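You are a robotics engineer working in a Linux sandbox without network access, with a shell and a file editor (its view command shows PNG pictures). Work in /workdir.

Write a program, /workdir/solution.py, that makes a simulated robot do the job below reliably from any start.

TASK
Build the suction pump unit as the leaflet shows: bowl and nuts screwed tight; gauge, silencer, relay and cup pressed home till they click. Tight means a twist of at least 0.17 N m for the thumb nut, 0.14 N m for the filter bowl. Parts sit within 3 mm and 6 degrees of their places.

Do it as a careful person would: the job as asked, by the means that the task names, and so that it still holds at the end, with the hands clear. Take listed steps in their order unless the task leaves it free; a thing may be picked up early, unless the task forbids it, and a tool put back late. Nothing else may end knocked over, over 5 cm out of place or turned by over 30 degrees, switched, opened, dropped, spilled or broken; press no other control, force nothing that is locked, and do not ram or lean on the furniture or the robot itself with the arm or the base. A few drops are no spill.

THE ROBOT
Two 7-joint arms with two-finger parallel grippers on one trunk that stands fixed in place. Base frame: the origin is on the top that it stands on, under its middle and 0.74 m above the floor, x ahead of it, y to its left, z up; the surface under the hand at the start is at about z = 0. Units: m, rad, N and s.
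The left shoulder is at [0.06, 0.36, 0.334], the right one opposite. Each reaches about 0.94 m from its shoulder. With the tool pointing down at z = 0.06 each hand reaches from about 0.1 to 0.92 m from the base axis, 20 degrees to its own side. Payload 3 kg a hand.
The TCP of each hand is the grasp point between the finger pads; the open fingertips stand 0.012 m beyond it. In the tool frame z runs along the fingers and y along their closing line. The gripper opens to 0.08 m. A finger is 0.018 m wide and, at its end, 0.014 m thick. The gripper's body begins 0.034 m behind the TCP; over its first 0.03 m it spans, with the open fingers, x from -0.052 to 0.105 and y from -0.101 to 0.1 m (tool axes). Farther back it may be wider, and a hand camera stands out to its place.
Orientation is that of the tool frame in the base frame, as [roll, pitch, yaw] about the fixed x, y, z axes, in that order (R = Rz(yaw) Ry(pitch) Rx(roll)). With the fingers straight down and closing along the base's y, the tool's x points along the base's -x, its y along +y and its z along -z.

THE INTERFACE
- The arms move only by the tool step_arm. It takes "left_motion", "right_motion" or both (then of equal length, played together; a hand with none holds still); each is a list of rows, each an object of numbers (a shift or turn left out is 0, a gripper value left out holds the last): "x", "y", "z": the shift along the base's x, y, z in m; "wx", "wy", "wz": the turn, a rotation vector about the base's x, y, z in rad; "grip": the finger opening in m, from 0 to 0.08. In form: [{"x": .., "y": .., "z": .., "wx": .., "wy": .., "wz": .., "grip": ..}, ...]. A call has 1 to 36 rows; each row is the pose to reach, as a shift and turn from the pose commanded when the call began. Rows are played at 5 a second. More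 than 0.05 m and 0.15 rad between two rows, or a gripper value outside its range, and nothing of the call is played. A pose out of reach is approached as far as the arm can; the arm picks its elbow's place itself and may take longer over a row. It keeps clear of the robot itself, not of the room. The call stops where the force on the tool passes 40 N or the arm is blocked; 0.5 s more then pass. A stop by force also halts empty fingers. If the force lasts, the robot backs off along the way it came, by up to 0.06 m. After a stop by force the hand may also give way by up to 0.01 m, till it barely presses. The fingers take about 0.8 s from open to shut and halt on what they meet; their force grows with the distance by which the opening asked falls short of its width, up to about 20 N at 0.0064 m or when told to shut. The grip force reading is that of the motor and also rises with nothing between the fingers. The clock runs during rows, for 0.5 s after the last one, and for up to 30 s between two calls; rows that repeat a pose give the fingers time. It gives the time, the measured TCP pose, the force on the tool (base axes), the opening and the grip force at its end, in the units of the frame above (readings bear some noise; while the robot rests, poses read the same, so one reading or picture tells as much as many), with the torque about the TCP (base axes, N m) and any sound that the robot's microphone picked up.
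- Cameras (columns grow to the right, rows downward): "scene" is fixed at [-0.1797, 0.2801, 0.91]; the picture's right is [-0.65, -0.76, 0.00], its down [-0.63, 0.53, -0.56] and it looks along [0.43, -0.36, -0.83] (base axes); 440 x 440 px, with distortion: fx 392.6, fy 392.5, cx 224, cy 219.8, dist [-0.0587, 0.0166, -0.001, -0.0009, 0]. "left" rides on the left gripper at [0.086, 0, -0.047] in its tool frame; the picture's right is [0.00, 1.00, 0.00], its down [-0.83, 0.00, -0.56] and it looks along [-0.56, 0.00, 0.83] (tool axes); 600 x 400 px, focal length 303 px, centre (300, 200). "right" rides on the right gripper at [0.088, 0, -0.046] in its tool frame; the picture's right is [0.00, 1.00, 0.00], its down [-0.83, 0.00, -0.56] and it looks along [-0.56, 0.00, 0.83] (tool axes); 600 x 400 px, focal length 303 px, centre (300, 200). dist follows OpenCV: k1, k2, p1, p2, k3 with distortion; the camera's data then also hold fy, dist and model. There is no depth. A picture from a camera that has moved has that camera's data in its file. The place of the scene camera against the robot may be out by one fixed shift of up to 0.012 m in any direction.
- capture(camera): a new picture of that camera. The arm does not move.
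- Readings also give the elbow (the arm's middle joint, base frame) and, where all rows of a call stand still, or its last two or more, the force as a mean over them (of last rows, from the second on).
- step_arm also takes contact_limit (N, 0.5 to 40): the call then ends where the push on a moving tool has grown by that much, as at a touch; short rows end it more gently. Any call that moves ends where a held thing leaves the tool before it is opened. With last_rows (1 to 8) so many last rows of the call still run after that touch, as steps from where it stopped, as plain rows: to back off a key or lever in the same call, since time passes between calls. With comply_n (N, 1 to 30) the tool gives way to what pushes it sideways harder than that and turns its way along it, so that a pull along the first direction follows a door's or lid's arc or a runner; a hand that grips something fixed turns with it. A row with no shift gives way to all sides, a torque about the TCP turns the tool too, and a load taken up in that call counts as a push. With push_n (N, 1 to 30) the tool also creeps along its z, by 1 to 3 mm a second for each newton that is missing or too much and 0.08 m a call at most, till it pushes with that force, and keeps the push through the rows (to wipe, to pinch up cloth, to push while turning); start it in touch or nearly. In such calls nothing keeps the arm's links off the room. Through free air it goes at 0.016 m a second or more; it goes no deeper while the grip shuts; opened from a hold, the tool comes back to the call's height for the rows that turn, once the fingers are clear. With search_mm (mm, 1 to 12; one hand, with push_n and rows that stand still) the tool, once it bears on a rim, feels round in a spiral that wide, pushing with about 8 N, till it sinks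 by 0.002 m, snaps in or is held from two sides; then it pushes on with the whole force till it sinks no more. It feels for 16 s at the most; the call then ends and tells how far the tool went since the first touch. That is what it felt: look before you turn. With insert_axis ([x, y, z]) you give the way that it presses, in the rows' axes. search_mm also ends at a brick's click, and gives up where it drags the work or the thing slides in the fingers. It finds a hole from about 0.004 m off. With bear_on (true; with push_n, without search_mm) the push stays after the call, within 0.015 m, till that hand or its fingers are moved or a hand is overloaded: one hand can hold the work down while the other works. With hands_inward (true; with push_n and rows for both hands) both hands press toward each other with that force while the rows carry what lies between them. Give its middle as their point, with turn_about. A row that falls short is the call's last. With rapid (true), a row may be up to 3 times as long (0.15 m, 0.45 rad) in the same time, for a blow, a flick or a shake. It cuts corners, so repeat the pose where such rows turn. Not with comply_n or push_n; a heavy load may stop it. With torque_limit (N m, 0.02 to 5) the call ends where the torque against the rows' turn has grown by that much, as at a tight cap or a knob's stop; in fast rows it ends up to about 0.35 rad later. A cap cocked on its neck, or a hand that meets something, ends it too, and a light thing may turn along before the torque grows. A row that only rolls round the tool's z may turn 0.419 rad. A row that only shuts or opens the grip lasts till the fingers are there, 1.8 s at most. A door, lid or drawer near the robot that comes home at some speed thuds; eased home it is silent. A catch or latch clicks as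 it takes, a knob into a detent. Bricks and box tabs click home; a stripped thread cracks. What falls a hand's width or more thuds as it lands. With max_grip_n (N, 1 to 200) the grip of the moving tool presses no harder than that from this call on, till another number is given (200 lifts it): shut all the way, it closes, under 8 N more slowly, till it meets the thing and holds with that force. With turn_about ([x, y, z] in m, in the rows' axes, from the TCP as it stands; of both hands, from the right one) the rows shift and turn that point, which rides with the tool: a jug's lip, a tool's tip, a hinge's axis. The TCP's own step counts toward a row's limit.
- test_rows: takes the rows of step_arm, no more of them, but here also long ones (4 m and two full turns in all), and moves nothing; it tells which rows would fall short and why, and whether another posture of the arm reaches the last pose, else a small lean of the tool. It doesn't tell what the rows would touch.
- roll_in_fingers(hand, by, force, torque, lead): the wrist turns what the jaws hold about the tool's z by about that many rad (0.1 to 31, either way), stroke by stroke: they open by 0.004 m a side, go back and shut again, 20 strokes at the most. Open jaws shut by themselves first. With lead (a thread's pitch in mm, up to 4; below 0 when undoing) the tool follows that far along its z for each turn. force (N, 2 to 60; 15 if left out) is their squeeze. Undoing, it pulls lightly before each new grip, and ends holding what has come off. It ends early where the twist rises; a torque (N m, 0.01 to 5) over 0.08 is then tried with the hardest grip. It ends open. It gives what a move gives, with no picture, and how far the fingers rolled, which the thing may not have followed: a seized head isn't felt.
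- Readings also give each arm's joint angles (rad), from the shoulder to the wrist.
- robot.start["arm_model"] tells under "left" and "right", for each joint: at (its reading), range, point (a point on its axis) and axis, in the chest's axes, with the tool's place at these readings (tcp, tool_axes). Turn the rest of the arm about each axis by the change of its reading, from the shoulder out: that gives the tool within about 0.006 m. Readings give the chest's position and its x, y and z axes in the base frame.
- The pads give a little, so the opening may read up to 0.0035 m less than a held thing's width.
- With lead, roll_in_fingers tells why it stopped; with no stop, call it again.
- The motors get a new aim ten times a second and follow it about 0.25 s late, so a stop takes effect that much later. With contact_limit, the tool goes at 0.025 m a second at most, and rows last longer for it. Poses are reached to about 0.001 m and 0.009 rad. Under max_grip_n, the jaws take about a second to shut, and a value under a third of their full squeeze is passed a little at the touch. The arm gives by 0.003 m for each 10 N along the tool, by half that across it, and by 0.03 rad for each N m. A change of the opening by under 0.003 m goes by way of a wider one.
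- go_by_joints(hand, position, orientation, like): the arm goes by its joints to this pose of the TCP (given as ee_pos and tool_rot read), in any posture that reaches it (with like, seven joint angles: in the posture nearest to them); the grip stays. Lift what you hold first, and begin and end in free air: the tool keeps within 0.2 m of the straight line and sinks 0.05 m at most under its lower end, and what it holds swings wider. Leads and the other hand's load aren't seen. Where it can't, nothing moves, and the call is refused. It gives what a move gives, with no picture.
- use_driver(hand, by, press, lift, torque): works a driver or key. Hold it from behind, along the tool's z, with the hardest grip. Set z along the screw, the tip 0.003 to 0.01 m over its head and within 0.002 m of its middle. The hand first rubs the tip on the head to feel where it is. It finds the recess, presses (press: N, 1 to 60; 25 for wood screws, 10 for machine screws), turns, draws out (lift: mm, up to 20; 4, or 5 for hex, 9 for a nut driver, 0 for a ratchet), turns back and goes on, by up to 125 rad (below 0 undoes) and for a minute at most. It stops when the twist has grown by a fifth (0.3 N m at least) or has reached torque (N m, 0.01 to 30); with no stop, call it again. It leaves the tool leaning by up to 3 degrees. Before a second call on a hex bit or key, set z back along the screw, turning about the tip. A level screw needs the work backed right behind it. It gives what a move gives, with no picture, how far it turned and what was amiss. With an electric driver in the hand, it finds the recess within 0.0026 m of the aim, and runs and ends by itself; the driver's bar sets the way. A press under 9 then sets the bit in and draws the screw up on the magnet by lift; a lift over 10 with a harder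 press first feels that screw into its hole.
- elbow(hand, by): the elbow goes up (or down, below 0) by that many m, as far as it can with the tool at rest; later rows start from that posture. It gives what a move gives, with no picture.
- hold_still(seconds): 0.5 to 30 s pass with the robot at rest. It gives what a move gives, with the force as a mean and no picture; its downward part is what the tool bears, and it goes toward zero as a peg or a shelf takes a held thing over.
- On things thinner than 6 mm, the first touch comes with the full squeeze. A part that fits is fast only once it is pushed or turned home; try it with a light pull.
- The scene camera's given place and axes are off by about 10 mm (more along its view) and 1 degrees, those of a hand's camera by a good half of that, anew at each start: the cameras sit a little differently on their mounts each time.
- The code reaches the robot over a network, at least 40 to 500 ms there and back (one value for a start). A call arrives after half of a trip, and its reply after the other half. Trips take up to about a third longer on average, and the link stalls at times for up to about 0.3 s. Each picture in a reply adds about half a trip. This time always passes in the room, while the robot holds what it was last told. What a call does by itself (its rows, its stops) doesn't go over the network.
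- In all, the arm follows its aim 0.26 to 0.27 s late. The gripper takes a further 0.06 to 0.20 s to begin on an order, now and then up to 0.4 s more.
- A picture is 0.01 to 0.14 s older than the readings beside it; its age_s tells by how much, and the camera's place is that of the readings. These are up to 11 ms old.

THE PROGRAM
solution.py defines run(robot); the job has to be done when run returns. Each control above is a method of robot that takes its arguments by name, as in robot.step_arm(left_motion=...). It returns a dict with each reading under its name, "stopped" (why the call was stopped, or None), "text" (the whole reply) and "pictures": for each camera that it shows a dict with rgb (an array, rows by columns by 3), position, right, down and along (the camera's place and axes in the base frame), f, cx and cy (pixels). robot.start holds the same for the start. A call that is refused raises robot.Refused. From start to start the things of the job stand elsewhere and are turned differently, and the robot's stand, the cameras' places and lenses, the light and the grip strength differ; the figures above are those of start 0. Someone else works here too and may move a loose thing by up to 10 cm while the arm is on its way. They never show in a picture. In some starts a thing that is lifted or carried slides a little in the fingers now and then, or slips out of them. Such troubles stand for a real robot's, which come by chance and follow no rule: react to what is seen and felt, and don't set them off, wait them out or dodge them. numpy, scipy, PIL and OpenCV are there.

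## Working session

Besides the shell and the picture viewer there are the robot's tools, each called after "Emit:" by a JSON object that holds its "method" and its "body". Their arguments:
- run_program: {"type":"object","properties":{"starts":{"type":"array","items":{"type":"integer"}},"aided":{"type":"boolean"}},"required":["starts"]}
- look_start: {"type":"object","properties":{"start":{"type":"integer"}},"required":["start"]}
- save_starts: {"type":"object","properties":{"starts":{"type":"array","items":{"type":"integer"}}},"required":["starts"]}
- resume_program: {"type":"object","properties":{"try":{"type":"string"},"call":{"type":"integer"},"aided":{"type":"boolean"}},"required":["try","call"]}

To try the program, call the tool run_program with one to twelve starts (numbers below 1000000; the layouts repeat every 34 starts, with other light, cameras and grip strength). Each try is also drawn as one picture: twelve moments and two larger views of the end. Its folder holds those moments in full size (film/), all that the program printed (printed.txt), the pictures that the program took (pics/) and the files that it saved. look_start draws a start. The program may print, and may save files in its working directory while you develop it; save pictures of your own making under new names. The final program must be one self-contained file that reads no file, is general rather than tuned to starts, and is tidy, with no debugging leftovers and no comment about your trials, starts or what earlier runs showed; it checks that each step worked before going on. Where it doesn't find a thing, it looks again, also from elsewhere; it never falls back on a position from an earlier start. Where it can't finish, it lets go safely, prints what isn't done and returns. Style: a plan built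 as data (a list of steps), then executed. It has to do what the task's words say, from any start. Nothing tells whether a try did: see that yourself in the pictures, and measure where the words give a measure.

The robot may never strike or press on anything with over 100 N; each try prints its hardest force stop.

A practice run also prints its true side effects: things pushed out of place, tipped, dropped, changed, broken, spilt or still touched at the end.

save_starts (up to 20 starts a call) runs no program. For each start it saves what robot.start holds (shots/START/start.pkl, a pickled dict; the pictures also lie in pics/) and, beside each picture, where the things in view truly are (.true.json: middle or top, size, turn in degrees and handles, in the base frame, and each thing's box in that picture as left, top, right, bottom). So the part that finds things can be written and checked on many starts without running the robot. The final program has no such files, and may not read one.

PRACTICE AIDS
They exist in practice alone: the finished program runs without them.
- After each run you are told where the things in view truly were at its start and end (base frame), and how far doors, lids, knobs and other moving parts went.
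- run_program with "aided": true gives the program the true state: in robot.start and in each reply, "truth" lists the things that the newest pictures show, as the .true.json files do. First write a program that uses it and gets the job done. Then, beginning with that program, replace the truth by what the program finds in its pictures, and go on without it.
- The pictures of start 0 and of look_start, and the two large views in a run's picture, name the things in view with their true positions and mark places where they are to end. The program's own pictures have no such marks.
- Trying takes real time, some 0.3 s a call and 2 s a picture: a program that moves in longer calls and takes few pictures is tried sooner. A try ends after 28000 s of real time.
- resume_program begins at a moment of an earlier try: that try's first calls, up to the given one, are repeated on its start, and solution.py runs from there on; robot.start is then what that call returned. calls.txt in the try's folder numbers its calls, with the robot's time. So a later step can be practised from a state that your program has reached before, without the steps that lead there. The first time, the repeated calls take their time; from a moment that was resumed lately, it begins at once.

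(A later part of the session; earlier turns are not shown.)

```bash
cd /workdir && for s in 1032 1035 1036 1041 1042 1043 1033; do cp -r runs/041_start$s keep/; done; ls keep/041_start1035 | head; ls keep/041_start1035/pics | wc -l; cat src_old8/h_skills.py
```

```text
calls.txt
film
film.png
pics
printed.txt
solution.py
114
# ---------------------------------------------------------------- handling the parts

ATTEMPTS = 8
PATIENCE = 1500
GRIP_SPREAD = np.array([0.0007, 0.0002, 0.001, 0.015, 0.025, 0.02])


@dataclass
class Step:
    """A part that goes to a site of the chassis, and how it is made fast there.

    The heights are those of its underside, in millimetres: where it enters, where it comes to rest, and at home.
    Where the fingers have no room, it may be let go by as much as drop above its rest.
    If it halts by more than ledge above its rest, it has caught on something.
    A part with a thread is gripped at grip above its home and turned until it takes the torque.
    """
    part: str
    site: tuple
    entry: float
    rest: float
    home: float
    finish: str = 'leave'
    drop: float = 0.0
    ledge: float = np.inf
    pitch: float = 0.0
    grip: float = 0.0
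    torque: float = 0.0

    def seat(self, height):
        return shift(np.array([*self.site, height]) * MM)


@dataclass
class Hold:
    """A part in a hand, a rotation of the tool at which it can be laid down, and how often it failed to go on.

    A rough hold is good only for moving the part aside.
    """
    hand: str
    name: str
    grasp: Grasp
    lie: np.ndarray
    rough: bool = False
    failures: int = 0


class Fitter:
    """Carries out the steps, checks each, and tries again where one did not work."""

    def __init__(self, robot, parts):
        self.body = Body(robot)
        self.bench = Bench(self.body, parts)
        self.exits, self.doubted, self.staged, self.placed = {}, [], [], None

    def persist(self, action):
        """Tries something until it works, so many times and for so many seconds at most."""
        deadline = self.body.reading['clock'] + PATIENCE
        for shunned in self.bench.shunned.values():
            shunned.clear()
        for attempt in range(1, ATTEMPTS + 1):
            try:
                return action()
            except MISHAPS:
                self.recover()
                if attempt == ATTEMPTS or self.body.reading['clock'] > deadline:
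                    raise

    def free_chassis(self):
        """Draws the chassis a little away from a foot of the robot, if the hands have no room at one of its sites."""
        if foot_room(self.bench.chassis.pose) < FOOT_ROOM:
            with suppress(*MISHAPS):
                self.persist(partial(self.tow, roomy_place(self.bench)))

    def tow(self, goal):
        bench, body = self.bench, self.body
        if foot_room(goal) < foot_room(bench.chassis.pose) + 0.006 or not (approach := towing(bench, goal)):
            return
        hand, tool = approach.hand, self.hover(approach)
        self.come_down(hand, tool)
        body.grip(hand, 0)
        grip = inv(bench.chassis.pose) @ body.pose(hand)
        body.nudge(hand, 0.004 * UP, 20)
        for _ in range(3):
            body.glide(hand, shift(0.002 * UP) @ goal @ grip, 26, 0.002)
        body.nudge(hand, -0.003 * UP, 20)
        drawn = body.pose(hand) @ inv(grip)
        bench.chassis = bench.chassis.at(shift(drawn[:3, 3] * [1, 1, 0]) @ spin(np.arctan2(*drawn[1::-1, 0])))
        body.grip(hand, approach.opening)
        self.exits[hand] = body.pose(hand)[:3, 3] + CRUISE * UP, UP
        self.withdraw(hand)
        bench.refit_chassis(bench.look_round(bench.chassis.centre, [(0.24, 0.4)] * 2))
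        if foot_room(goal) > foot_room(bench.chassis.pose) + 0.006:
            raise Trouble('the chassis has not come all the way')

    def carry_out(self, step):
        def go_on():
            if self.placed is None:
                self.bring(step)
            getattr(self, step.finish)(step)

        self.placed, self.body.clicked = None, False
        self.persist(go_on)

    def bring(self, step):
        """Gets a part from wherever it is on to its site, planning afresh after every move."""
        bench = self.bench
        for _ in range(10):
            if bench.held and bench.held.rough:
                self.set_down()
            part = self.held_part() if bench.held else bench.find(step.part)
            seat = bench.chassis.pose @ step.seat(step.rest)
            moves = Planner(bench, part, seat, step.drop * MM).best(bench.held)
            if not moves and (bench.held.grasp.slant > 0.85 if bench.held else part.axis[2] < -0.5):
                moves = Planner(bench, part).best(bench.held)
            if not moves:
                self.set_down() if bench.held else self.make_room(part, seat)
            elif not bench.held:
                self.pick(part, moves[0])
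            elif isinstance(moves[0], Meeting):
                self.hand_over(moves[0])
            elif self.insert(step, moves[0]):
                return
        self.set_down()
        raise Trouble(f'the {step.part} could not be brought to its site')

    def make_room(self, part, seat):
        """Moves one loose part to a free spot: the one that is wanted, or else one that is near it or near its seat."""
        bench = self.bench
        fresh = [t for t in bench.loose() if all(norm(t.centre - spot) > 0.04 for spot in self.staged)]
        focus = part.centre if part in fresh else seat[:3, 3]
        near = [t for t in fresh if norm(t.centre - focus) < 0.14]
        for lead in sorted(near, key=lambda t: norm(t.centre - focus) - t.centre[2]):
            leads = [t for t in bench.loose() if t.name == lead.name and overlap(t, lead)]
            for thing in [part] if lead is part else bench.examine(leads[0]) if leads else ():
                if approach := Planner(bench, thing).snatching():
                    self.pick(thing, approach)
                    return self.set_down()
        self.staged.clear()
        raise Trouble(f'the hands have no room at the {part.name}')

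    # ---- going in and drawing back

    def hover(self, approach, leeway=0.0):
        """Brings a hand high above one of the tool poses of an approach, and tells which pose that is."""
        bench, body, hand = self.bench, self.body, approach.hand
        bench.park(OTHER[hand])
        if not bench.held:
            body.grip(hand, approach.opening)
        k = bench.travel(hand, approach.hovers)
        tool, top = self.reachable(hand, approach.tools[k], leeway), forward(hand, approach.hovers[k])[7, :3, 3]
        self.exits[hand] = top, unit(top - tool[:3, 3])
        return tool

    def reachable(self, hand, tool, leeway):
        """A tool pose that the robot will go straight to: this one, or one farther from its foot by some of the leeway."""
        palm = apply(tool, -0.05 * UP)
        away = unit((palm - FOOT_LINES[norm(FOOT_LINES - palm).argmin()]) * [1, 1, 0])
        for pose in shift(np.outer(np.arange(0, leeway + 0.001, 0.002), away)) @ tool:
            balls = link_balls(hand, forward(hand, self.body.line_to(hand, pose)))
            if self.bench.space(hand, []).furniture_gap(balls).min() > 0.002 and self.body.reaches(hand, pose):
                return pose
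        self.balk(hand, tool, 'the arm cannot go down there')

    def balk(self, hand, tool, reason):
        """Gives up a tool pose, so that the next plan takes another one if it can."""
        self.bench.shunned[hand].append(self.body.line_to(hand, tool)[-1])
        raise Trouble(reason)

    def come_down(self, hand, tool):
        if self.body.glide(hand, shift(0.025 * self.exits[hand][1]) @ tool, 6):
            self.body.glide(hand, tool, 4, 0.003)
        if norm((self.body.pose(hand) - tool)[:3, 3]) > 0.004:
            self.balk(hand, tool, 'the hand met something on its way down')

    def withdraw(self, hand):
        """Draws a hand back the way it came in, giving way sideways if it catches."""
        if hand in self.exits:
            body, (top, way) = self.body, self.exits.pop(hand)
            pose = shift(max(0, (top - body.pose(hand)[:3, 3]) @ way) * way) @ body.pose(hand)
            if not body.glide(hand, pose, 10) and not body.glide(hand, pose, 20):
                if body.call('step_arm', **body.motion(hand, pose, 0.004), comply_n=3)['stopped']:
                    raise Trouble(f'the {hand} hand is caught')

    def recover(self):
        """Takes both hands back into free air, letting go of anything that they should not hold."""
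        body, held = self.body, self.bench.held
        for hand in list(self.exits):
            with suppress(Trouble):
                if body.reading[hand + '_grasp_force'] > 5 and not (held and held.hand == hand):
                    body.grip(hand, body.opening(hand) + 0.009)
                self.withdraw(hand)

    # ---- the part in the hand

    def held_part(self):
        held = self.bench.held
        return Thing(held.name, held.grasp.shape, self.body.pose(held.hand) @ inv(held.grasp.pose))

    def close_on(self, hand, part, tool, width=None):
        """Shuts a hand that stands at about a tool pose on a part, and tells the grasp that this gives.

        The pads centre the part; along them it stays where it was.
        """
        body, opening, rough = self.body, self.body.opening(hand), not width
        body.grip(hand, 0)
        width = width or max(body.opening(hand) + 0.001, 0.007)
        if not -0.0048 < body.opening(hand) - width < 0.003:
            body.grip(hand, opening)
            self.balk(hand, tool, f'the fingers missed the {part.name}')
        miss, points = apply(inv(body.pose(hand)), tool[:3, 3]), apply(inv(tool), part.cloud())
        pinched = points[between_pads(points), 1]
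        middle = (pinched.min() + pinched.max()) / 2 if rough and len(pinched) else 0.0
        return Grasp(part.shape, inv(part.pose) @ tool @ shift(-miss[0], middle, -miss[2]), width)

    def feel(self):
        """Checks that the part is still between the pads as it was."""
        held, opening = self.bench.held, self.body.opening(self.bench.held.hand)
        if opening < 0.002:
            self.bench.last_seen[held.name] = self.held_part().centre * [1, 1, 0]
            self.bench.held = None
            self.withdraw(held.hand)
            self.body.grip(held.hand, 0.06)
            raise Trouble(f'the {held.name} slipped out of the fingers')
        if abs(opening - held.grasp.width + 0.001) > 0.0045:
            held.grasp = Grasp(held.grasp.shape, held.grasp.pose, opening + 0.001)
            self.recover()
            self.set_down()
            raise Trouble(f'the {held.name} turned in the fingers')

    def regard(self, views):
        """Measures afresh how the part sits between the pads, and tells how far it had slid.

        The likeliest case counts most: it is as it was, it has sunk, or, as only two pictures tell, it has turned.
        """
        held, belief = self.bench.held, self.held_part()
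        kind, tool = KINDS[held.name], self.body.pose(held.hand)
        ray, closing = unit(belief.centre - views[0].eye), tool[:3, 1]
        sinking = np.outer(np.arange(0.002, 0.016, 0.0004), closing * closing[2] - UP)
        cases = [(1.15, 1, [belief.pose]), (1.08, 1.5, search(kind, views, belief.pose[None], sinking)[0])]
        if len(views) > 1:
            depth, angle = lattice(ticks(0.012, 0.002), ticks(0.65, 0.05)).T
            shifted = shift(np.outer(depth, ray)) @ about(tool[:3, 3], rotmat(np.outer(angle, closing))) @ belief.pose
            cases.append((1, 4, search(kind, views, shifted, np.outer(ticks(0.012, 0.0004), np.cross(ray, closing)), 3)[0]))
        options = []
        for credit, slack, poses in cases:
            for pose in poses:
                prior = pose, GRIP_SPREAD * [slack, 1, slack, 1, slack, 1] * (1 if views[1:] else 0.3), tool[:3, :3]
                part = fit(belief.at(pose), views, (4, 3, 2, 1.5), prior=prior)
                options.append((credit * agreement(part, views), part))
        part = max(options, key=first)[1]
        held.grasp = Grasp(part.shape, inv(part.pose) @ tool, held.grasp.width)
        return norm(part.cloud() - belief.cloud()).max()

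    # ---- picking, passing and putting down

    def pick(self, part, approach):
        bench, hand, leeway = self.bench, approach.hand, 0.0 if approach.grasp else 0.006
        tool, view, others = self.hover(approach, leeway), bench.snap(hand), bench.things(without=part)
        lying = part.pose, [0.003, 0.003, 0.0005, 0.02, 0.02, 0.05], np.eye(3)
        seen = fit(part, [view], occluders=others, prior=lying)
        if merit(seen, [view]) > FAINT and norm(seen.centre - part.centre) < 0.004:
            moved = shift(seen.centre - part.centre)
            part, tool = part.at(moved @ part.pose), self.reachable(hand, moved @ tool, leeway)
        elif view.shows(part.centre[None], others, 20)[0] and all(norm(spot - part.centre) > 0.003 for spot in self.doubted):
            self.doubted.append(part.centre)
            bench.leads[part] = FAINT
            bench.notice(view, [part.name])
            raise Trouble(f'the {part.name} is no longer where it was')
        self.come_down(hand, tool)
        if approach.grasp:
            part = part.at(tool @ inv(approach.grasp.pose))
        grasp = self.close_on(hand, part, tool, approach.grasp and approach.grasp.width)
        bench.held = Hold(hand, part.name, grasp, tool[:3, :3], rough=not approach.grasp)
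        bench.forget(part)
        self.withdraw(hand)
        self.feel()

    def hand_over(self, meeting):
        bench, body, held = self.bench, self.body, self.bench.held
        giver, taker, grasp = held.hand, OTHER[held.hand], meeting.grasp
        bench.park(taker)
        body.grip(taker, grasp.span)
        bench.travel(giver, [meeting.giving])
        self.feel()
        bench.travel(taker, meeting.taking)
        self.exits[taker] = body.pose(taker)[:3, 3], -body.pose(taker)[:3, 2]
        body.glide(taker, self.held_part().pose @ grasp.pose @ shift(0, 0, -0.06), 6)
        self.feel()
        self.regard([bench.snap(giver), bench.snap(taker)])
        tool = self.held_part().pose @ grasp.pose
        if hands_gap((inv(held.grasp.pose) @ grasp.pose)[None], held.grasp.width, grasp.span) < 0.001:
            raise Trouble(f'the {held.name} slid too far for the other hand to take it')
        if body.reaches(taker, tool) and body.glide(taker, tool @ shift(0, 0, -0.028), 5):
            body.glide(taker, tool, 5, 0.003)
        if norm((body.pose(taker) - tool)[:3, 3]) > 0.004:
            self.balk(taker, tool, 'the hands could not meet')
        grasp = self.close_on(taker, self.held_part(), tool, grasp.width)
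        bench.held = Hold(taker, held.name, grasp, grasp.pose[:3, :3] if grasp.slant < 0.85 else DOWN)
        body.grip(giver, held.grasp.span)
        back = -body.pose(giver)[:3, 2]
        self.exits = {giver: (body.pose(giver)[:3, 3] + STANDOFF * back, back)}
        self.withdraw(giver)
        bench.park(giver)
        self.feel()

    def set_down(self):
        """Lays a held part on a free spot of the bench, from where it can be picked up anew."""
        bench, body, held = self.bench, self.body, self.bench.held
        if not held:
            return
        opening, space, options = min(held.grasp.span + 0.004, 0.08), bench.space(held.hand, bench.things()), []
        for spots, (price, rot) in product(np.array_split(bench.free_spots(held.name)[:400:4], 5),
                                           enumerate((held.lie, DOWN))):
            reach = -(np.vstack([held.grasp.load, box_points(hand_boxes(opening), 1)]) @ rot[2]).min()
            tools = frame(turn(2, HEADINGS) @ rot, spots[:, None] + (reach + 0.004) * UP).reshape(-1, 4, 4)
            costs = 4 * price + 0.1 * np.arange(len(spots)).repeat(len(HEADINGS))
            options.append(descent(space, held.grasp, tools, opening, CRUISE, costs))
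            if price and any(options):
                break
        else:
            raise Trouble(f'there is no room to put the {held.name} down')
        tool = self.hover(cheapest(options))
        if body.glide(held.hand, shift(0, 0, 0.02) @ tool, 3):
            body.glide(held.hand, shift(0, 0, -0.007) @ tool, 2, 0.0015)
        body.grip(held.hand, opening)
        self.staged.append(self.held_part().centre)
        bench.leads[self.held_part()], bench.held = 1.0, None
        self.withdraw(held.hand)

    # ---- fitting

    def insert(self, step, approach):
        """Lowers the held part on to its site, feeling round if it lands on a rim. False if it needs a new plan."""
        bench, body, hand = self.bench, self.body, approach.hand
        tool = self.hover(approach)
        seat = inv(bench.chassis.pose) @ tool @ inv(approach.grasp.pose)
        self.feel()
        views = bench.both_views(self.held_part().centre)
        self.feel()
        if max(self.regard(views), bench.refit_chassis(views, [self.held_part()])) > 0.003:
            return False
        tool, depth = bench.chassis.pose @ seat @ bench.held.grasp.pose, step.entry * MM - seat[2, 3]
        overshoot, near = 0.003 * (seat[2, 3] < (step.rest + 1) * MM), min(depth / 2, 0.008)

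        def gap():
            return 0.0 if body.clicked else self.held_part().pose[2, 3] - seat[2, 3]

        if body.glide(hand, shift((depth + 0.006) * UP) @ tool, 5):
            body.glide(hand, shift(-overshoot * UP) @ tool, 4, 0.0015)
            for before in (gap() for _ in range(3)):
                if before > min(near, step.ledge * MM):
                    body.grope(hand)
                if gap() > before - 0.002:
                    break
        self.feel()
        if gap() > near:
            bench.held.failures += 1
            self.withdraw(hand)
            if bench.held.failures > 2:
                self.set_down()
            raise Trouble(f'the {step.part} would not go on')
        for limit in (10, 18, 26) if step.finish == 'press' else ():
            if not body.clicked:
                body.nudge(hand, ((step.home - 10) * MM - self.held_part().pose[2, 3]) * UP, limit, 0.001)
        body.grip(hand, approach.opening)
        self.placed, bench.held = Thing(step.part, approach.grasp.shape, seat), None
        bench.fitted.append(self.placed)
        bench.last_seen.pop(step.part, None)
        self.withdraw(hand)
        self.measure(step, hand)
        return True

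    def measure(self, step, hand):
        """Looks at the part on its site and notes its height. If it does not sit there, it counts as loose again."""
        bench, placed = self.bench, self.placed
        views = [bench.snap(hand)]
        views += filter(None, [bench.look(apply(bench.chassis.pose, placed.centre), 0.17, 0.85, unlike=views)])
        bench.refit_chassis(views)
        site, others = bench.chassis.pose @ placed.pose, bench.assembly(without=placed)
        heights = np.arange(step.home - 3, step.entry + 2) * MM - site[2, 3]
        pose = search(KINDS[step.part], views, shift(np.outer(heights, UP)) @ site, np.zeros((1, 3)))[0][0]
        sitting = pose, [0.002, 0.002, 0.005, 0.1, 0.1, 0.1], np.eye(3)
        part = fit(placed.at(pose), views, (3, 2, 1.5), FREE, others, prior=sitting)

        def sits(thing):
            return (norm((thing.pose - site)[:2, 3]) < 0.0028 and angle_between(thing.axis, UP) < 0.09
                    and step.home - 3 < thing.pose[2, 3] / MM < step.rest + step.drop + 3)

        if agreement(part, views, others) < 0.4 or not sits(part):
            bench.fitted.remove(placed)
            bench.leads[part], self.placed = 1.0, None
            studied = bench.examine(part)
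            if not studied or not sits(part := studied[0]):
                self.body.clicked = False
                raise Trouble(f'the {step.part} does not sit on its site')
            bench.forget(part)
            bench.fitted.append(placed)
        placed.pose[2, 3], self.placed = part.pose[2, 3] if step.finish != 'leave' else step.home * MM, placed

    def leave(self, step):
        """A part that only lies in its place needs nothing more."""

    def press(self, step):
        """Presses a part home with the shut fingertips, unless it has clicked home already."""
        bench, body = self.bench, self.body
        if body.clicked:
            return
        planner = Planner(bench, self.placed, bench.chassis.pose @ step.seat(step.home))
        if not (approach := planner.from_above(self.placed.shape.corners[:, 2].max() + 0.0135, 0.002)):
            raise Trouble(f'there is no room to press the {step.part}')
        hand, tool = approach.hand, self.hover(approach)
        body.glide(hand, shift(0, 0, self.placed.pose[2, 3] - step.home * MM + 0.004) @ tool, 5)
        body.glide(hand, shift(0, 0, -0.014) @ tool, 30, 0.001)
        self.withdraw(hand)
        body.grip(hand, 0.06)
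        self.measure(step, hand)
        if not body.clicked and self.placed.pose[2, 3] / MM > step.home + 1.2:
            raise Trouble(f'the {step.part} has not clicked home')

    def screw(self, step):
        """Runs a nut or the bowl down its thread with a light grip, then turns it on till it takes its torque."""
        bench, body, width = self.bench, self.body, KINDS[step.part].holds[0][1] * MM
        planner = Planner(bench, self.placed, bench.chassis.pose @ step.seat(step.home))
        if not (plan := planner.screwing(step.grip * MM, width + 0.0075)):
            raise Trouble(f'there is no room to turn the {step.part}')
        approach, stroke = plan
        hand, tool = approach.hand, self.hover(approach)
        self.come_down(hand, tool)
        if not (stroke := next((s for s in STROKES if s <= stroke and body.reaches(hand, tool @ spin(s))), None)):
            self.balk(hand, tool, f'the wrist cannot turn the {step.part}')
        wind, squeeze = partial(body.wind, hand, tool, approach.opening), 2.5 * step.torque / width
        strokes = int(2 * np.pi * (self.placed.pose[2, 3] / MM - step.home + 2) / step.pitch / stroke) + 2
        for left in range(strokes, -1, -1):
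            if wind(stroke, width - 0.0045, 0.12) or not left:
                wind(min(stroke, 1), 0.0, 1.2 * step.torque, 0.05, squeeze)
                if tight := wind(min(stroke, 1), 0.0, step.torque, 0.05, squeeze):
                    break
                squeeze = min(1.3 * squeeze, 50)
        self.withdraw(hand)
        self.measure(step, hand)
        if not tight or self.placed.pose[2, 3] / MM > step.home + 2.5:
            raise Trouble(f'the {step.part} is not tight')
```

```bash
cd /workdir && cat src_old8/e_body.py; cat src_old8/i_plan.py
```

```text
# ---------------------------------------------------------------- the robot

# With the upper arm leant farther back than this, the robot picks postures of its own, whose ways cannot be checked.
FARTHEST_BACK = -0.97


class Body:
    """The robot's controls and its latest readings."""

    def __init__(self, robot):
        self.robot, self.reading, self.clicked = robot, robot.start, False
        self.limits = {h: np.sort(np.array(robot.start['arm_model'][h]['range']).T * JOINT_SIGNS[h] + JOINT_OFFSETS, 0)
                       for h in HANDS}
        for lower, _ in self.limits.values():
            lower[1] = max(lower[1], FARTHEST_BACK)

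    def call(self, control, **arguments):
        try:
            reply = getattr(self.robot, control)(**arguments)
        except self.robot.Refused as refusal:
            raise Trouble(f'{control} was refused: {refusal}') from None
        if 'clock' in reply:
            self.reading = reply
        heard = str(reply.get('heard'))
        self.clicked = (self.clicked or 'click' in heard or 'snap' in heard) and 'pop' not in heard
        return reply

    def joints(self, hand):
        return np.array(self.reading[hand + '_joint angles']) * JOINT_SIGNS[hand] + JOINT_OFFSETS

    def pose(self, hand):
        rot = Rotation.from_euler('xyz', self.reading[hand + '_tool_rot']).as_matrix()
        return frame(rot, self.reading[hand + '_ee_pos'])

    def opening(self, hand):
        return self.reading[hand + '_opening']

    def grip(self, hand, opening):
        self.call('step_arm', **{hand + '_motion': [{'grip': float(np.clip(opening, 0, 0.08))}]}, max_grip_n=200)

    def motion(self, hand, pose, pace=0.02, **fingers):
        """The rows that take the tool straight to a pose, by so many metres each."""
        start = self.pose(hand)
        way = np.r_[pose[:3, 3] - start[:3, 3], rotvec(pose[:3, :3] @ start[:3, :3].T)]
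        count = min(36, int(max(norm(way[:3]) / pace, norm(way[3:]) / 0.13)) + 1)
        return {hand + '_motion': [dict(zip(('x', 'y', 'z', 'wx', 'wy', 'wz'), (way * (k + 1) / count).tolist()), **fingers)
                                   for k in range(count)]}

    def line_to(self, hand, pose):
        """The postures that the arm will pass if the tool goes straight to a pose."""
        return follow(hand, self.joints(hand), between(self.pose(hand), pose, [0.33, 0.67, 1]))

    def reaches(self, hand, pose):
        """Whether the robot would take the tool straight to a pose."""
        return 'would fall short' not in self.call('test_rows', **self.motion(hand, pose))['text']

    def glide(self, hand, pose, limit, pace=0.02):
        """Moves the tool straight to a pose, or until it pushes with so many newtons. Tells whether it got there."""
        reply = self.call('step_arm', **self.motion(hand, pose, pace), contact_limit=limit)
        return not reply['stopped'] and norm(self.pose(hand)[:3, 3] - pose[:3, 3]) < 0.005

    def nudge(self, hand, offset, limit, pace=0.02):
        return self.glide(hand, shift(offset) @ self.pose(hand), limit, pace)

    def grope(self, hand):
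        """Feels round in a spiral for the way down."""
        self.call('step_arm', **{hand + '_motion': [{'x': 0.0}] * 3}, push_n=8, search_mm=3, insert_axis=[0, 0, -1])

    def wind(self, hand, pose, wide, stroke, shut, torque, pace=0.418, squeeze=200):
        """From a pose, grips, rolls the wrist by a stroke, lets go and rolls back. Tells whether it met the torque."""
        there, back = ([dict(zip(('wx', 'wy', 'wz'), (angle * pose[:3, 2]).tolist()))
                        for angle in np.linspace(*ends, int(np.ceil(stroke / step)) + 1)]
                       for ends, step in (((0, stroke), pace), ((stroke, 0), 0.418)))
        rows = [{**there[0], 'grip': shut}, *there[1:], back[0], {**back[0], 'grip': wide}, *back[1:]]
        reply = self.call('step_arm', **{hand + '_motion': rows}, torque_limit=torque, max_grip_n=squeeze)
        if reply['stopped'] or self.opening(hand) < wide - 0.002:
            self.grip(hand, wide)
            self.call('step_arm', **self.motion(hand, pose))
        return 'torque grew' in str(reply['stopped'])

    def swing_to(self, hand, q):
        """Goes to a posture by the joints. False if the robot refuses to."""
        pose = forward(hand, q)[7]
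        try:
            reply = self.call('go_by_joints', hand=hand, position=pose[:3, 3].tolist(), orientation=euler(pose),
                              like=((q - JOINT_OFFSETS) * JOINT_SIGNS[hand]).tolist())
        except Trouble:
            return False
        if reply['stopped']:
            raise Trouble(reply['stopped'])
        return True


# ---------------------------------------------------------------- the job

NUT = dict(finish='screw', pitch=1, grip=15, torque=0.25)
PLAN = [
    Step('rubber pad', NEST, entry=27, rest=9, home=9, drop=10),
    Step('vacuum pump', NEST, entry=27, rest=21, home=21),
    Step('clamp plate', NEST, entry=77, rest=42.4, home=42.4, ledge=2.3),
    Step('thumb nut', STUD_A, entry=63.3, rest=53.4, home=47.4, **NUT),
    Step('thumb nut', STUD_B, entry=63.3, rest=53.4, home=47.4, **NUT),
    Step('valve coil', VALVE, entry=81.5, rest=36.6, home=36.6),
    Step('filter element', FILTER, entry=48, rest=32.8, home=32.8),
    Step('thumb nut', VALVE, entry=81.5, rest=72.5, home=66.6, **NUT),
    Step('filter bowl', FILTER, entry=62.5, rest=31.3, home=25.4, finish='screw', pitch=2, grip=34, torque=0.22),
    Step('bronze silencer', VENT, entry=31.6, rest=19, home=15.3, finish='press'),
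    Step('vacuum gauge', PORT, entry=33.3, rest=20.5, home=17.4, finish='press'),
    Step('suction cup', BARB, entry=42, rest=35.5, home=33.2, finish='press'),
    Step('relay', SOCKET, entry=24.2, rest=19.3, home=19.3, finish='press')]


def run(robot):
    fitter, left = Fitter(robot, [step.part for step in PLAN]), list(PLAN)
    try:
        fitter.persist(fitter.bench.survey)
        fitter.free_chassis()
        while left:
            fitter.carry_out(left[0])
            left.pop(0)
    except MISHAPS as trouble:
        print(f'Stopped: {trouble}. Not done: ' + ', '.join(step.part for step in left))
    for tidy in (fitter.set_down, partial(fitter.bench.park, 'left'), partial(fitter.bench.park, 'right')):
        try:
            tidy()
        except MISHAPS as trouble:
            print(f'While clearing the hands: {trouble}.')
    if not left:
        print('The pump unit is built.')
```

```bash
cd /workdir && tail -n 40 keep/041_start1035/calls.txt | cut -c1-260
```

```text
217 471.3 s step_arm
218 474.4 s go_by_joints
219 476.9 s go_by_joints
220 476.9 s test_rows
221 477.0 s capture
222 477.2 s test_rows
223 481.1 s step_arm
224 483.5 s step_arm
225 485.3 s step_arm
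226 490.9 s step_arm
227 493.1 s go_by_joints
228 493.2 s test_rows
229 497.2 s step_arm
230 501.4 s step_arm
231 502.4 s step_arm
232 507.4 s step_arm
233 509.8 s go_by_joints
234 511.9 s go_by_joints
235 513.7 s go_by_joints
236 515.6 s go_by_joints
237 515.7 s capture
238 519.8 s go_by_joints
239 519.9 s capture
240 522.6 s step_arm
241 524.6 s go_by_joints
242 526.5 s go_by_joints
243 528.5 s go_by_joints
244 530.6 s go_by_joints
245 532.5 s go_by_joints
246 534.4 s go_by_joints
247 534.5 s capture
248 538.7 s go_by_joints
249 538.7 s capture
250 541.3 s step_arm
251 543.7 s go_by_joints
252 545.8 s go_by_joints
253 547.9 s go_by_joints
254 550.2 s go_by_joints
255 552.2 s go_by_joints
256 554.2 s go_by_joints
```

```bash
cd /workdir && for s in 1035 1036 1041 1043 1032 1042; do echo "== $s"; awk '{printf "%s", ($4=="step_arm"?"s":$4=="go_by_joints"?"g":$4=="test_rows"?"T":$4=="capture"?"c":"?")} END{print ""}' keep/041_start$s/calls.txt | rev | cut -c1-260 | rev; done; cat src_old8/g_planner.py
```

```text
== 1035
== 1036
== 1041
== 1043
== 1032
== 1042
# ---------------------------------------------------------------- choosing grasps

CRUISE = 0.105
STANDOFF = 0.12
HANDOVER_COST = 3.0
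MEETING_PLACES = np.array([(0.37, 0.0, 0.22), (0.42, 0.0, 0.29), (0.46, 0.03, 0.37)])
DIAL = np.arange(24) * np.pi / 12
FOOT_ROOM = 0.15
MANIFOLD_WIDTH = 0.044
STROKES = (2.5, 1.65, 1.05, 0.5)
cost_of = attrgetter('cost')


def between_pads(points):
    return (np.abs(points[..., 0]) < 0.0105) & (points[..., 2] < 0.013)


def span_of(points, tools):
    """The opening with which the fingers pass some points freely on their way along each tool's axis."""
    points = apply(inv(tools), points)
    return 2 * np.where(between_pads(points), np.abs(points[..., 1]), 0).max(-1) + 0.009


@dataclass(eq=False)
class Grasp:
    """How the tool holds a part: its pose in the part's frame, and the width between the pads."""
    shape: Shape
    pose: np.ndarray
    width: float
    cost: float = 0.0

    @property
    def slant(self):
        return angle_between(self.pose[:3, 2], -UP)

    @property
    def load(self):
        return apply(inv(self.pose), self.shape.corners)

    @cached_property
    def span(self):
        return max(float(span_of(self.shape.cloud, self.pose)), self.width + 0.009)


@dataclass
class Approach:
    """Ways for a hand to come down to a grasp in a straight line: tool poses, and for each the posture high above it."""
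    cost: float
    hand: str
    grasp: Grasp
    opening: float
    tools: list
    hovers: list


@dataclass
class Meeting:
    """A way to pass a part: the giver's posture, the taker's postures before it closes in, and the taker's grasp."""
    cost: float
    giving: np.ndarray
    taking: list
    grasp: Grasp


@cache
def grasps(kind):
    """The grasps that a kind of part allows, from above, aslant, from the side and from below."""
    found = []
    for (rank, (height, width, *phase)), slant, depth in product(enumerate(kind.holds), range(-165, 181, 15), (1, 4, 7)):
        pose = spin(np.radians(sum(phase))) @ frame(turn(1, np.radians(slant)) @ DOWN, height * MM * UP)
        grasp = Grasp(kind.shape, pose @ shift(0, 0, -depth * MM), width * MM, 0.2 * rank + 0.03 * depth)
        points, boxes = apply(inv(grasp.pose), kind.shape.cloud), hand_boxes(grasp.width + 0.002)
        deeper = np.vstack([points, points - 0.0015 * UP])
        if box_distance(boxes, deeper).min() > 0 and box_distance(boxes[:len(PALM_BOXES)], points).min() > 0.007:
            found.append(grasp)
    return found


def spins(kind, count=24):
    """The turns about its axis that leave a part looking the same."""
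    count = kind.sides or count
    return spin(np.arange(count) * 2 * np.pi / count)


def pinch(gaps, least, ample=0.008):
    """The cost of going through narrow gaps."""
    return np.where(gaps > least, 1.5 * np.maximum(0, 1 - gaps / ample) ** 2, np.inf)


def rise_from(bottom):
    return max(0.05, CRUISE - bottom)


def descent(space, grasp, tools, opening, rise, costs=0.0, ways=UP, turning=0.0, least=0.0008):
    """The best approach to any of some tool poses, with room to roll on by so much there; None if there is none.

    The way of each pose is how the hand shifts, on drawing back, for each metre that it rises.
    """
    costs, ways = costs + space.stigma(tools), ways + np.zeros((len(tools), 3))
    wrists = apply(tools, [[0, 0, -0.207]])[:, 0] - BASES[space.hand] - 0.334 * UP
    gaps = np.where(np.isfinite(costs) & (norm(wrists) < 0.83), 1.0, -1.0)
    for height in (0, 0.012, 0.03, 0.06, rise):
        live = np.flatnonzero(gaps > least)
        if len(live):
            gaps[live] = np.minimum(gaps[live],
                                    space.hand_gap(shift(height * ways[live]) @ tools[live], opening, reach=0.008))
    costs = costs + pinch(gaps, least)
    live = np.argsort(costs)[:min(300, np.isfinite(costs).sum())]
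    which, q = space.solutions(tools[live])
    which, found = live[which], []
    prices = np.where(q[:, 6] + turning < space.limits[1, 6] - 0.04, costs[which], np.inf)
    for cost, k, posture in space.choices(which, q, prices, 16):
        line = follow(space.hand, posture, shift(np.outer([0.33, 0.67, 1], rise * ways[k])) @ tools[k])
        rolled = follow(space.hand, posture + turning * np.eye(7)[6], tools[k] @ spin(np.arange(turning, -0.01, -0.3)))
        if space.allows(np.vstack([line, rolled])):
            whirl = min(5, (np.abs(np.diff(line, axis=0, prepend=[posture])).max() / 0.25) ** 3)
            found.append((cost + whirl + max(0, space.strain(line[-1]) - space.strain(posture)), tools[k], line[-1]))
        if len(found) > 3 and cost > min(map(first, found)):
            break
    if not found:
        return None
    costs, tools, hovers = zip(*[one for one in sorted(found, key=first) if one[0] < min(map(first, found)) + 3])
    return Approach(costs[0], space.hand, grasp, opening, tools, hovers)


def cheapest(options):
    return min(filter(None, options), key=cost_of, default=None)


@cache
def fine_hand_model(opening):
    fingers, rest = hand_boxes(opening, fingers_only=True), np.reshape(PALM_BOXES + WRIST_BOXES, (-1, 3, 2)) * MM
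    return np.vstack([fingers, rest]), np.vstack([box_points(fingers, 0.003), box_points(rest, 0.01)])


def hands_gap(poses, opening, other_opening):
    """The least room between a hand and the other one at some poses in its tool frame."""
    (boxes, points), (other_boxes, other_points) = (fine_hand_model(round(o, 3)) for o in (opening, other_opening))
    return min(box_distance(boxes, apply(poses, other_points)).min(),
               box_distance(other_boxes, apply(inv(poses), points)).min())


@cache
def mates(kind, held, wanted):
    """The spins of a grasp by which a second hand can take a held part, the best first, each with its cost."""
    found, backs = [], shift(np.outer([0, 0.008, 0.016, 0.028, 0.045, 0.07], UP))
    for pose in spins(kind, 4) @ wanted.pose:
        relative = inv(held.pose) @ pose
        if relative[2, 2] < 0.4 and (gap := hands_gap(relative[None], held.width, wanted.span)) > 0.002:
            gap = min(gap, hands_gap(relative @ inv(backs), held.width, wanted.span),
                      hands_gap(backs @ relative, held.span, wanted.width))
            if gap > 0.002:
                found.append((2 * pinch(gap, 0.002) + 0.3 * abs(relative[1, 1]), Grasp(kind.shape, pose, wanted.width)))
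    return sorted(found, key=first)


def foot_room(poses):
    """How far the nearest site of the chassis is from the robot's feet, at each of some poses."""
    sites = apply(poses, np.c_[[STUD_A, SOCKET, BARB, VALVE], np.zeros(4)] * MM)
    return norm(sites[..., None, :2] - FOOT_LINES[:, :2]).min((-1, -2))


def roomy_place(bench):
    """The nearest free pose of the chassis that leaves the hands room between its sites and the robot's feet."""
    chassis, moves = bench.chassis, lattice(ticks(0.06, 0.005), ticks(0.06, 0.005), ticks(0.4, 0.05))
    poses = shift(moves * [1, 1, 0]) @ chassis.pose @ spin(moves[:, 2])
    costs = np.maximum(0, FOOT_ROOM + 0.018 - foot_room(poses)) + 0.3 * norm(moves * [1, 1, 0.08])
    others = [t for t in bench.things() + bench.furniture if t is not chassis]
    sole = chassis.shape.cloud[chassis.shape.cloud[:, 2] < MM][::5]
    free = (pose for pose in poses[np.argsort(costs)[:1500]]
            if all(t.distance(apply(pose, sole)).min() > 0.004 for t in others))
    return next(free, chassis.pose)


def towing(bench, goal):
    """The best approach to the manifold for drawing the chassis to a goal, or None."""
    along, side = lattice((-0.07, -0.05, -0.03, 0.03, 0.05), (0, np.pi)).T
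    grips, options = frame(turn(2, side) @ DOWN, np.outer(along, [1, 0, 0]) + [0, PORT[1] * MM, 0.023]), []
    for hand in HANDS:
        gaps = bench.space(hand, bench.things(without=bench.chassis)).hand_gap(goal @ grips, MANIFOLD_WIDTH)
        options.append(descent(bench.space(hand, bench.things()), None, bench.chassis.pose @ grips, MANIFOLD_WIDTH + 0.01,
                               CRUISE, 20 * np.abs(along) + pinch(gaps, 0.002)))
    return cheapest(options)


class Planner:
    """Finds the best chain of grasps that takes a part to its seat: in one hand, or passed once or twice.

    Without a seat, the chain only has to end with the part upright in a hand.
    """

    def __init__(self, bench, part, seat=None, drop=0.0):
        self.bench, self.part, self.seat, self.drop, self.kind = bench, part, seat, drop, KINDS[part.name]
        self.others = bench.things(without=part)
        for name in ('space', 'picking', 'seating', 'meeting'):
            setattr(self, name, cache(getattr(self, name)))

    def space(self, hand, with_part=None):
        """A hand's surroundings, with the part where it lies, in its seat, or left out."""
        part = self.part.at(self.seat) if with_part == 'seated' else self.part
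        return self.bench.space(hand, self.others + [part] * bool(with_part))

    def pick_poses(self, grasp):
        """The tool poses of a grasp on the loose part that do not lean too far, and the cost of each lean."""
        poses = [self.part.pose]
        if self.kind.flips and abs(self.part.axis[2]) < 0.5:
            poses.append(flipped(self.part).pose)
        if not self.kind.sides:
            poses = [pose @ spin(np.arctan2(pose[2, 1], pose[2, 0])) for pose in poses]
        tools = np.vstack([pose @ spins(self.kind) @ grasp.pose for pose in poses])
        lean, skew = angle_between(tools[:, :3, 2], -UP), np.abs(tools[:, 2, 1])
        fair = (lean < 0.9) & (skew < 0.55)
        return tools[fair], (lean[fair] / 0.6) ** 2 + 2 * skew[fair] ** 2

    def picking(self, hand, grasp):
        tools, costs = self.pick_poses(grasp)
        space, rise = self.space(hand, 'lying'), rise_from(self.part.bottom)
        wide = descent(space, grasp, tools, min(grasp.span + 0.008, 0.08), rise, costs)
        if wide and wide.cost < costs.min() + 0.9:
            return wide
        return cheapest([wide, descent(space, grasp, tools, grasp.span - 0.001, rise, costs + 0.1)])

    def seating(self, hand, grasp):
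        if self.seat is None:
            return Approach(0.0, hand, grasp, grasp.span, [], []) if grasp.slant < 0.1 else None
        options = []
        for drop in {0.0, self.drop}:
            tools = shift(drop * UP) @ self.seat @ spins(self.kind) @ grasp.pose
            shut = self.space(hand).hand_gap(tools, grasp.width, reach=0.002)
            costs = np.where(shut > 0.0008, (grasp.slant / 0.52) ** 2 + 150 * drop, np.inf)
            rise = rise_from(self.seat[2, 3] + drop)
            options.append(descent(self.space(hand, 'seated'), grasp, tools, grasp.span - 0.002, rise, costs))
        return cheapest(options)

    def rough_poses(self, height, yaw, lean, skew, depth, aside):
        """Tool poses with a point of the part's axis between the pads, their openings, and what lean and misfit cost.

        Where the hand stands aside, one finger rakes the part to the middle as it shuts.
        """
        rots = turn(2, yaw) @ turn(1, lean) @ turn(0, skew) @ DOWN
        closing = np.abs(rots[:, :, 1] @ self.part.pose[:3, :3])
        square = closing.max(1) if self.kind.sides else np.maximum(closing[:, 2], norm(closing[:, :2]))
        on_flats = self.kind.flips & ((closing[:, 2] > 0.7) | bool(self.kind.sides))
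        spare = 0.2 * np.ptp(self.part.shape.corners, axis=0).min() * on_flats * (depth / 0.0095) ** 2
        inset = np.c_[np.tanh(9 * rots[:, 2, 0]) * (depth - 0.003), aside, -depth - spare]
        tools = frame(rots, apply(self.part.pose, np.outer(height, UP))) @ shift(inset)
        spans = np.hstack([span_of(self.part.cloud(), some) for some in np.array_split(tools, 20)])
        costs = (np.arccos(square.clip(0, 1)) / 0.35) ** 2 + (lean / 0.7) ** 2 + 4 * skew ** 2 + (depth / 0.007) ** 3
        off_middle = np.abs(height / self.part.shape.middle[2] - 1)
        return tools, np.ceil(spans / 0.004) * 0.004, costs + np.abs(aside) / 0.015 + 2 * off_middle ** 3

    def ways_out(self, tools):
        """Upright and slanting ways to draw the part out: each one's tool pose, its shift per rise, and its cost."""
        which, veer = lattice(range(len(tools)), (0, 0.45, -0.45, 0.85, -0.85)).T
        sides = tools[which.astype(int), :3, 1]
        ways = np.einsum('nij,nj->ni', rotmat(veer[:, None] * sides), UP - sides * sides[:, 2:])
        ways, cloud = ways / ways[:, 2:], self.part.cloud()
        passed = cloud[::len(cloud) // 80] + np.multiply.outer([0.012, 0.025, 0.04, 0.06], ways)[:, :, None]
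        room = cKDTree(self.space('right').points).query(passed, distance_upper_bound=0.004)[0].min((0, 2))
        return which.astype(int), ways, np.where((room < 0.004) & (veer != 0), np.inf, veer ** 2)

    def snatching(self):
        """The best rough pick, good only for moving the part aside, or None.

        The search breeds from its near misses, and puts up with less and less room as it goes on.
        """
        part, best = self.part, None
        spaces = [self.space(hand, 'lying') for hand in HANDS]
        random = np.random.default_rng(int(self.bench.body.reading['clock']))
        middle, heights = part.shape.middle[2], [hold[0] * MM for hold in self.kind.holds[:2]]
        heights = [middle, heights[1], 2 * middle - heights[1]] if self.kind.flips and heights[1:] else [middle, *heights]
        heading = np.arctan2(*part.pose[1::-1, 2 if abs(part.axis[2]) < 0.95 else 0])
        brood = lattice(heights, heading + DIAL, ticks(1.3, 0.26), (0, 0.25, -0.25), (0.003, 0.007, 0.0093), [0])
        bounds = np.array([(min(heights) - middle / 4, heading, -1.4, -0.5, 0.002, -0.03),
                           (max(heights) + middle / 4, heading + 6.5, 1.4, 0.5, 0.0095, 0.03)])
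        for generation, least in enumerate(np.linspace(0.001, -0.0008, 14)):
            tools, openings, costs = self.rough_poses(*brood.T)
            gaps, slack = np.full((2, len(tools)), -1.0)
            for opening in np.unique(openings[openings < 0.081]):
                live = np.flatnonzero((openings == opening) & (costs < (best.cost - 0.3 if best else 11)))
                gaps[live] = spaces[0].hand_gap(tools[live], opening, reach=0.008)
            live = np.argsort(0.0003 * costs - gaps.clip(None, 0.004))[:min(1000, (gaps > -1).sum())]
            room = np.max([space.arm_room(tools[live]) for space in spaces], 0)
            slack[live] = np.minimum(gaps[live] - least, (room - 0.012) / 2)
            for opening, space in product(np.unique(openings[slack > 0]), spaces):
                live = np.flatnonzero((openings == opening) & (slack > 0))
                live = live[np.argsort(costs[live])[:100]]
                which, ways, prices = self.ways_out(tools[live])
                best = cheapest([best, descent(space, None, tools[live[which]], opening, rise_from(part.bottom),
                                               costs[live[which]] + prices, ways, least=least)])
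            if best and best.cost < 4 + generation:
                break
            fittest = np.argsort(0.0002 * costs - slack)
            niches = np.unique(np.rint(brood[fittest, 1:3] / 0.4), axis=0, return_index=True)[1]
            brood = brood[np.r_[fittest[:30], fittest[np.sort(niches)[:30]]]].repeat(25, 0)
            brood += random.normal(0, (0.002, 0.1, 0.08, 0.06, 0.001, 0.005), brood.shape) * random.random((len(brood), 1))
            brood = np.vstack([brood.clip(*bounds), random.uniform(*bounds, (3000, 6))])
        return best

    def meeting(self, giver, held, wanted):
        taker, side = OTHER[giver], 1 if giver == 'right' else -1
        for price, grasp in mates(self.kind, held, wanted)[:2]:
            relative = inv(held.pose) @ grasp.pose
            across = unit(UP - relative[:3, 2])
            ahead = unit(np.cross(across, np.cross(UP + relative[:3, 2] + [1e-3, 0, 0], across)))
            level = np.diag([-side, side, -1]) @ np.array([np.cross(across, ahead), across, ahead])
            place, yaw, roll, pitch = lattice(range(len(MEETING_PLACES)), (0, 0.45, -0.45), (0, 0.4, -0.4), HEADINGS).T
            givers = frame(turn(2, yaw) @ turn(0, roll) @ turn(1, pitch) @ level, MEETING_PLACES[place.astype(int)])
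            fair = np.flatnonzero(np.maximum(givers[:, 2, 2], (givers @ relative)[:, 2, 2]) < 0.2)
            costs = 0.2 * place[fair]
            for hand, tools in ((giver, givers[fair]), (taker, givers[fair] @ relative @ shift(0, 0, -STANDOFF))):
                which, q = self.space(hand).solutions(tools, 0.35)
                least = np.full(len(fair), np.inf)
                np.minimum.at(least, which, self.space(hand).strain(q))
                costs += least
            for k in np.argsort(costs)[:12]:
                if postures := self.meeting_postures(giver, held, givers[fair[k]], givers[fair[k]] @ relative):
                    return Meeting(price + costs[k] / 2, *postures, grasp)
        return None

    def meeting_postures(self, giver, held, giving, taking):
        """Postures from which the giver can draw back and the taker can close in, or None."""
        postures = [None]
        for hand, start, way in ((giver, giving, -STANDOFF), (OTHER[giver], taking @ shift(0, 0, -STANDOFF), STANDOFF)):
            space = self.bench.space(hand, self.others, postures[0], transit=True)
            alone = self.bench.space(hand, self.others, transit=True)
            line = start @ shift(np.outer([0, 0.33, 0.67, 1], way * UP))
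            if space.hand_gap(line[:1], 0.06)[0] < 0.015 or alone.hand_gap(line, 0.06, held.load).min() < 0.015:
                return None
            lines = [follow(hand, q, line) for _, _, q in space.choices(*space.solutions(line[:1]), 0, 4, 0.025)]
            postures = [q[0] for q in lines if alone.allows(q)]
            if not postures:
                return None
            if hand == giver:
                offered = postures[0]
        return offered, postures

    def chains(self, held):
        """Each hand that may begin, with the grasps that follow one another and the least that they cost."""
        every = grasps(self.kind)
        upright = [g for g in every if g.slant < 0.3]
        sideways = [g for g in every if round(np.degrees(g.slant)) in (90, 135, 180)]
        tails = [()] + [(g,) for g in upright] + [(a, b) for a in sideways for b in upright if b.slant < 0.1]
        prices = [sum(g.cost + HANDOVER_COST for g in tail) + sum((g.slant / 0.52) ** 2 for g in tail[-1:])
                  for tail in tails]
        if held:
            starts = [(0, held.hand, held.grasp)]
        else:
            starts = [(g.cost + costs.min(), hand, g)
                      for g in every if len(costs := self.pick_poses(g)[1]) for hand in HANDS]
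        return sorted(((cost + (price if tail else (slant / 0.52) ** 2), hand, (grasp, *tail))
                       for cost, hand, grasp in starts for slant in [grasp.slant]
                       for price, tail in zip(prices, tails) if tail or slant < 0.85), key=first)

    def best(self, held=None):
        """The moves of the cheapest chain, if any: a pick unless the part is held, the meetings, and the seating."""
        best, least = None, np.inf
        for bound, hand, chain in self.chains(held):
            if bound + 1.0 >= least:
                break
            hands = [hand, OTHER[hand], hand][:len(chain)]
            passes = list(zip(hands, chain, chain[1:]))
            if not (last := self.seating(hands[-1], chain[-1])) or not (held or self.picking(hand, chain[0])):
                continue
            moves = [] if held else [self.picking(hand, chain[0])]
            cost = sum(m.cost for m in moves + [last]) + sum(g.cost for g in chain) + HANDOVER_COST * len(passes)
            if cost + 0.5 >= least or not all(mates(self.kind, a, b) for _, a, b in passes):
                continue
            if cost + sum(mates(self.kind, a, b)[0][0] + 0.8 for _, a, b in passes) < least:
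                meetings = [self.meeting(*one) for one in passes]
                if all(meetings) and (cost := cost + sum(m.cost for m in meetings)) < least:
                    best, least = moves + meetings + [last], cost
        return best

    def from_above(self, height, opening, turning=0.0):
        """The best approach to a height on the seated part's axis, with room to turn the hand by so much; or None."""
        options, grasp = [], Grasp(self.kind.shape, frame(DOWN, height * UP), opening)
        for hand in HANDS:
            space, tools = self.space(hand), self.seat @ spin(DIAL) @ grasp.pose
            gaps = space.hand_gap(tools, opening, reach=0.008)
            swept = np.min([np.roll(gaps, k) for k in range(int(np.ceil(turning / 0.265)) + 1)], 0)
            rise = rise_from(tools[0, 2, 3] - 0.02)
            options.append(descent(space, grasp, tools, opening, rise, pinch(swept, 0.0003), turning=turning))
        return cheapest(options)

    def screwing(self, height, opening):
        """The best approach for turning the seated part and the stroke that it leaves room for, or None."""
        options = []
        for price, (lift, stroke) in enumerate(product((0, 0.003), STROKES)):
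            if all(price + 0.5 < option[0] for option in options):
                if approach := self.from_above(height + lift, opening, stroke):
                    options.append((price + approach.cost, approach, stroke))
        return min(options, key=first)[1:] if options else None

bash: rev: command not found
bash: rev: command not found
bash: rev: command not found
bash: rev: command not found
bash: rev: command not found
bash: rev: command not found
bash: rev: command not found
bash: rev: command not found
bash: rev: command not found
bash: rev: command not found
bash: rev: command not found
bash: rev: command not found
```

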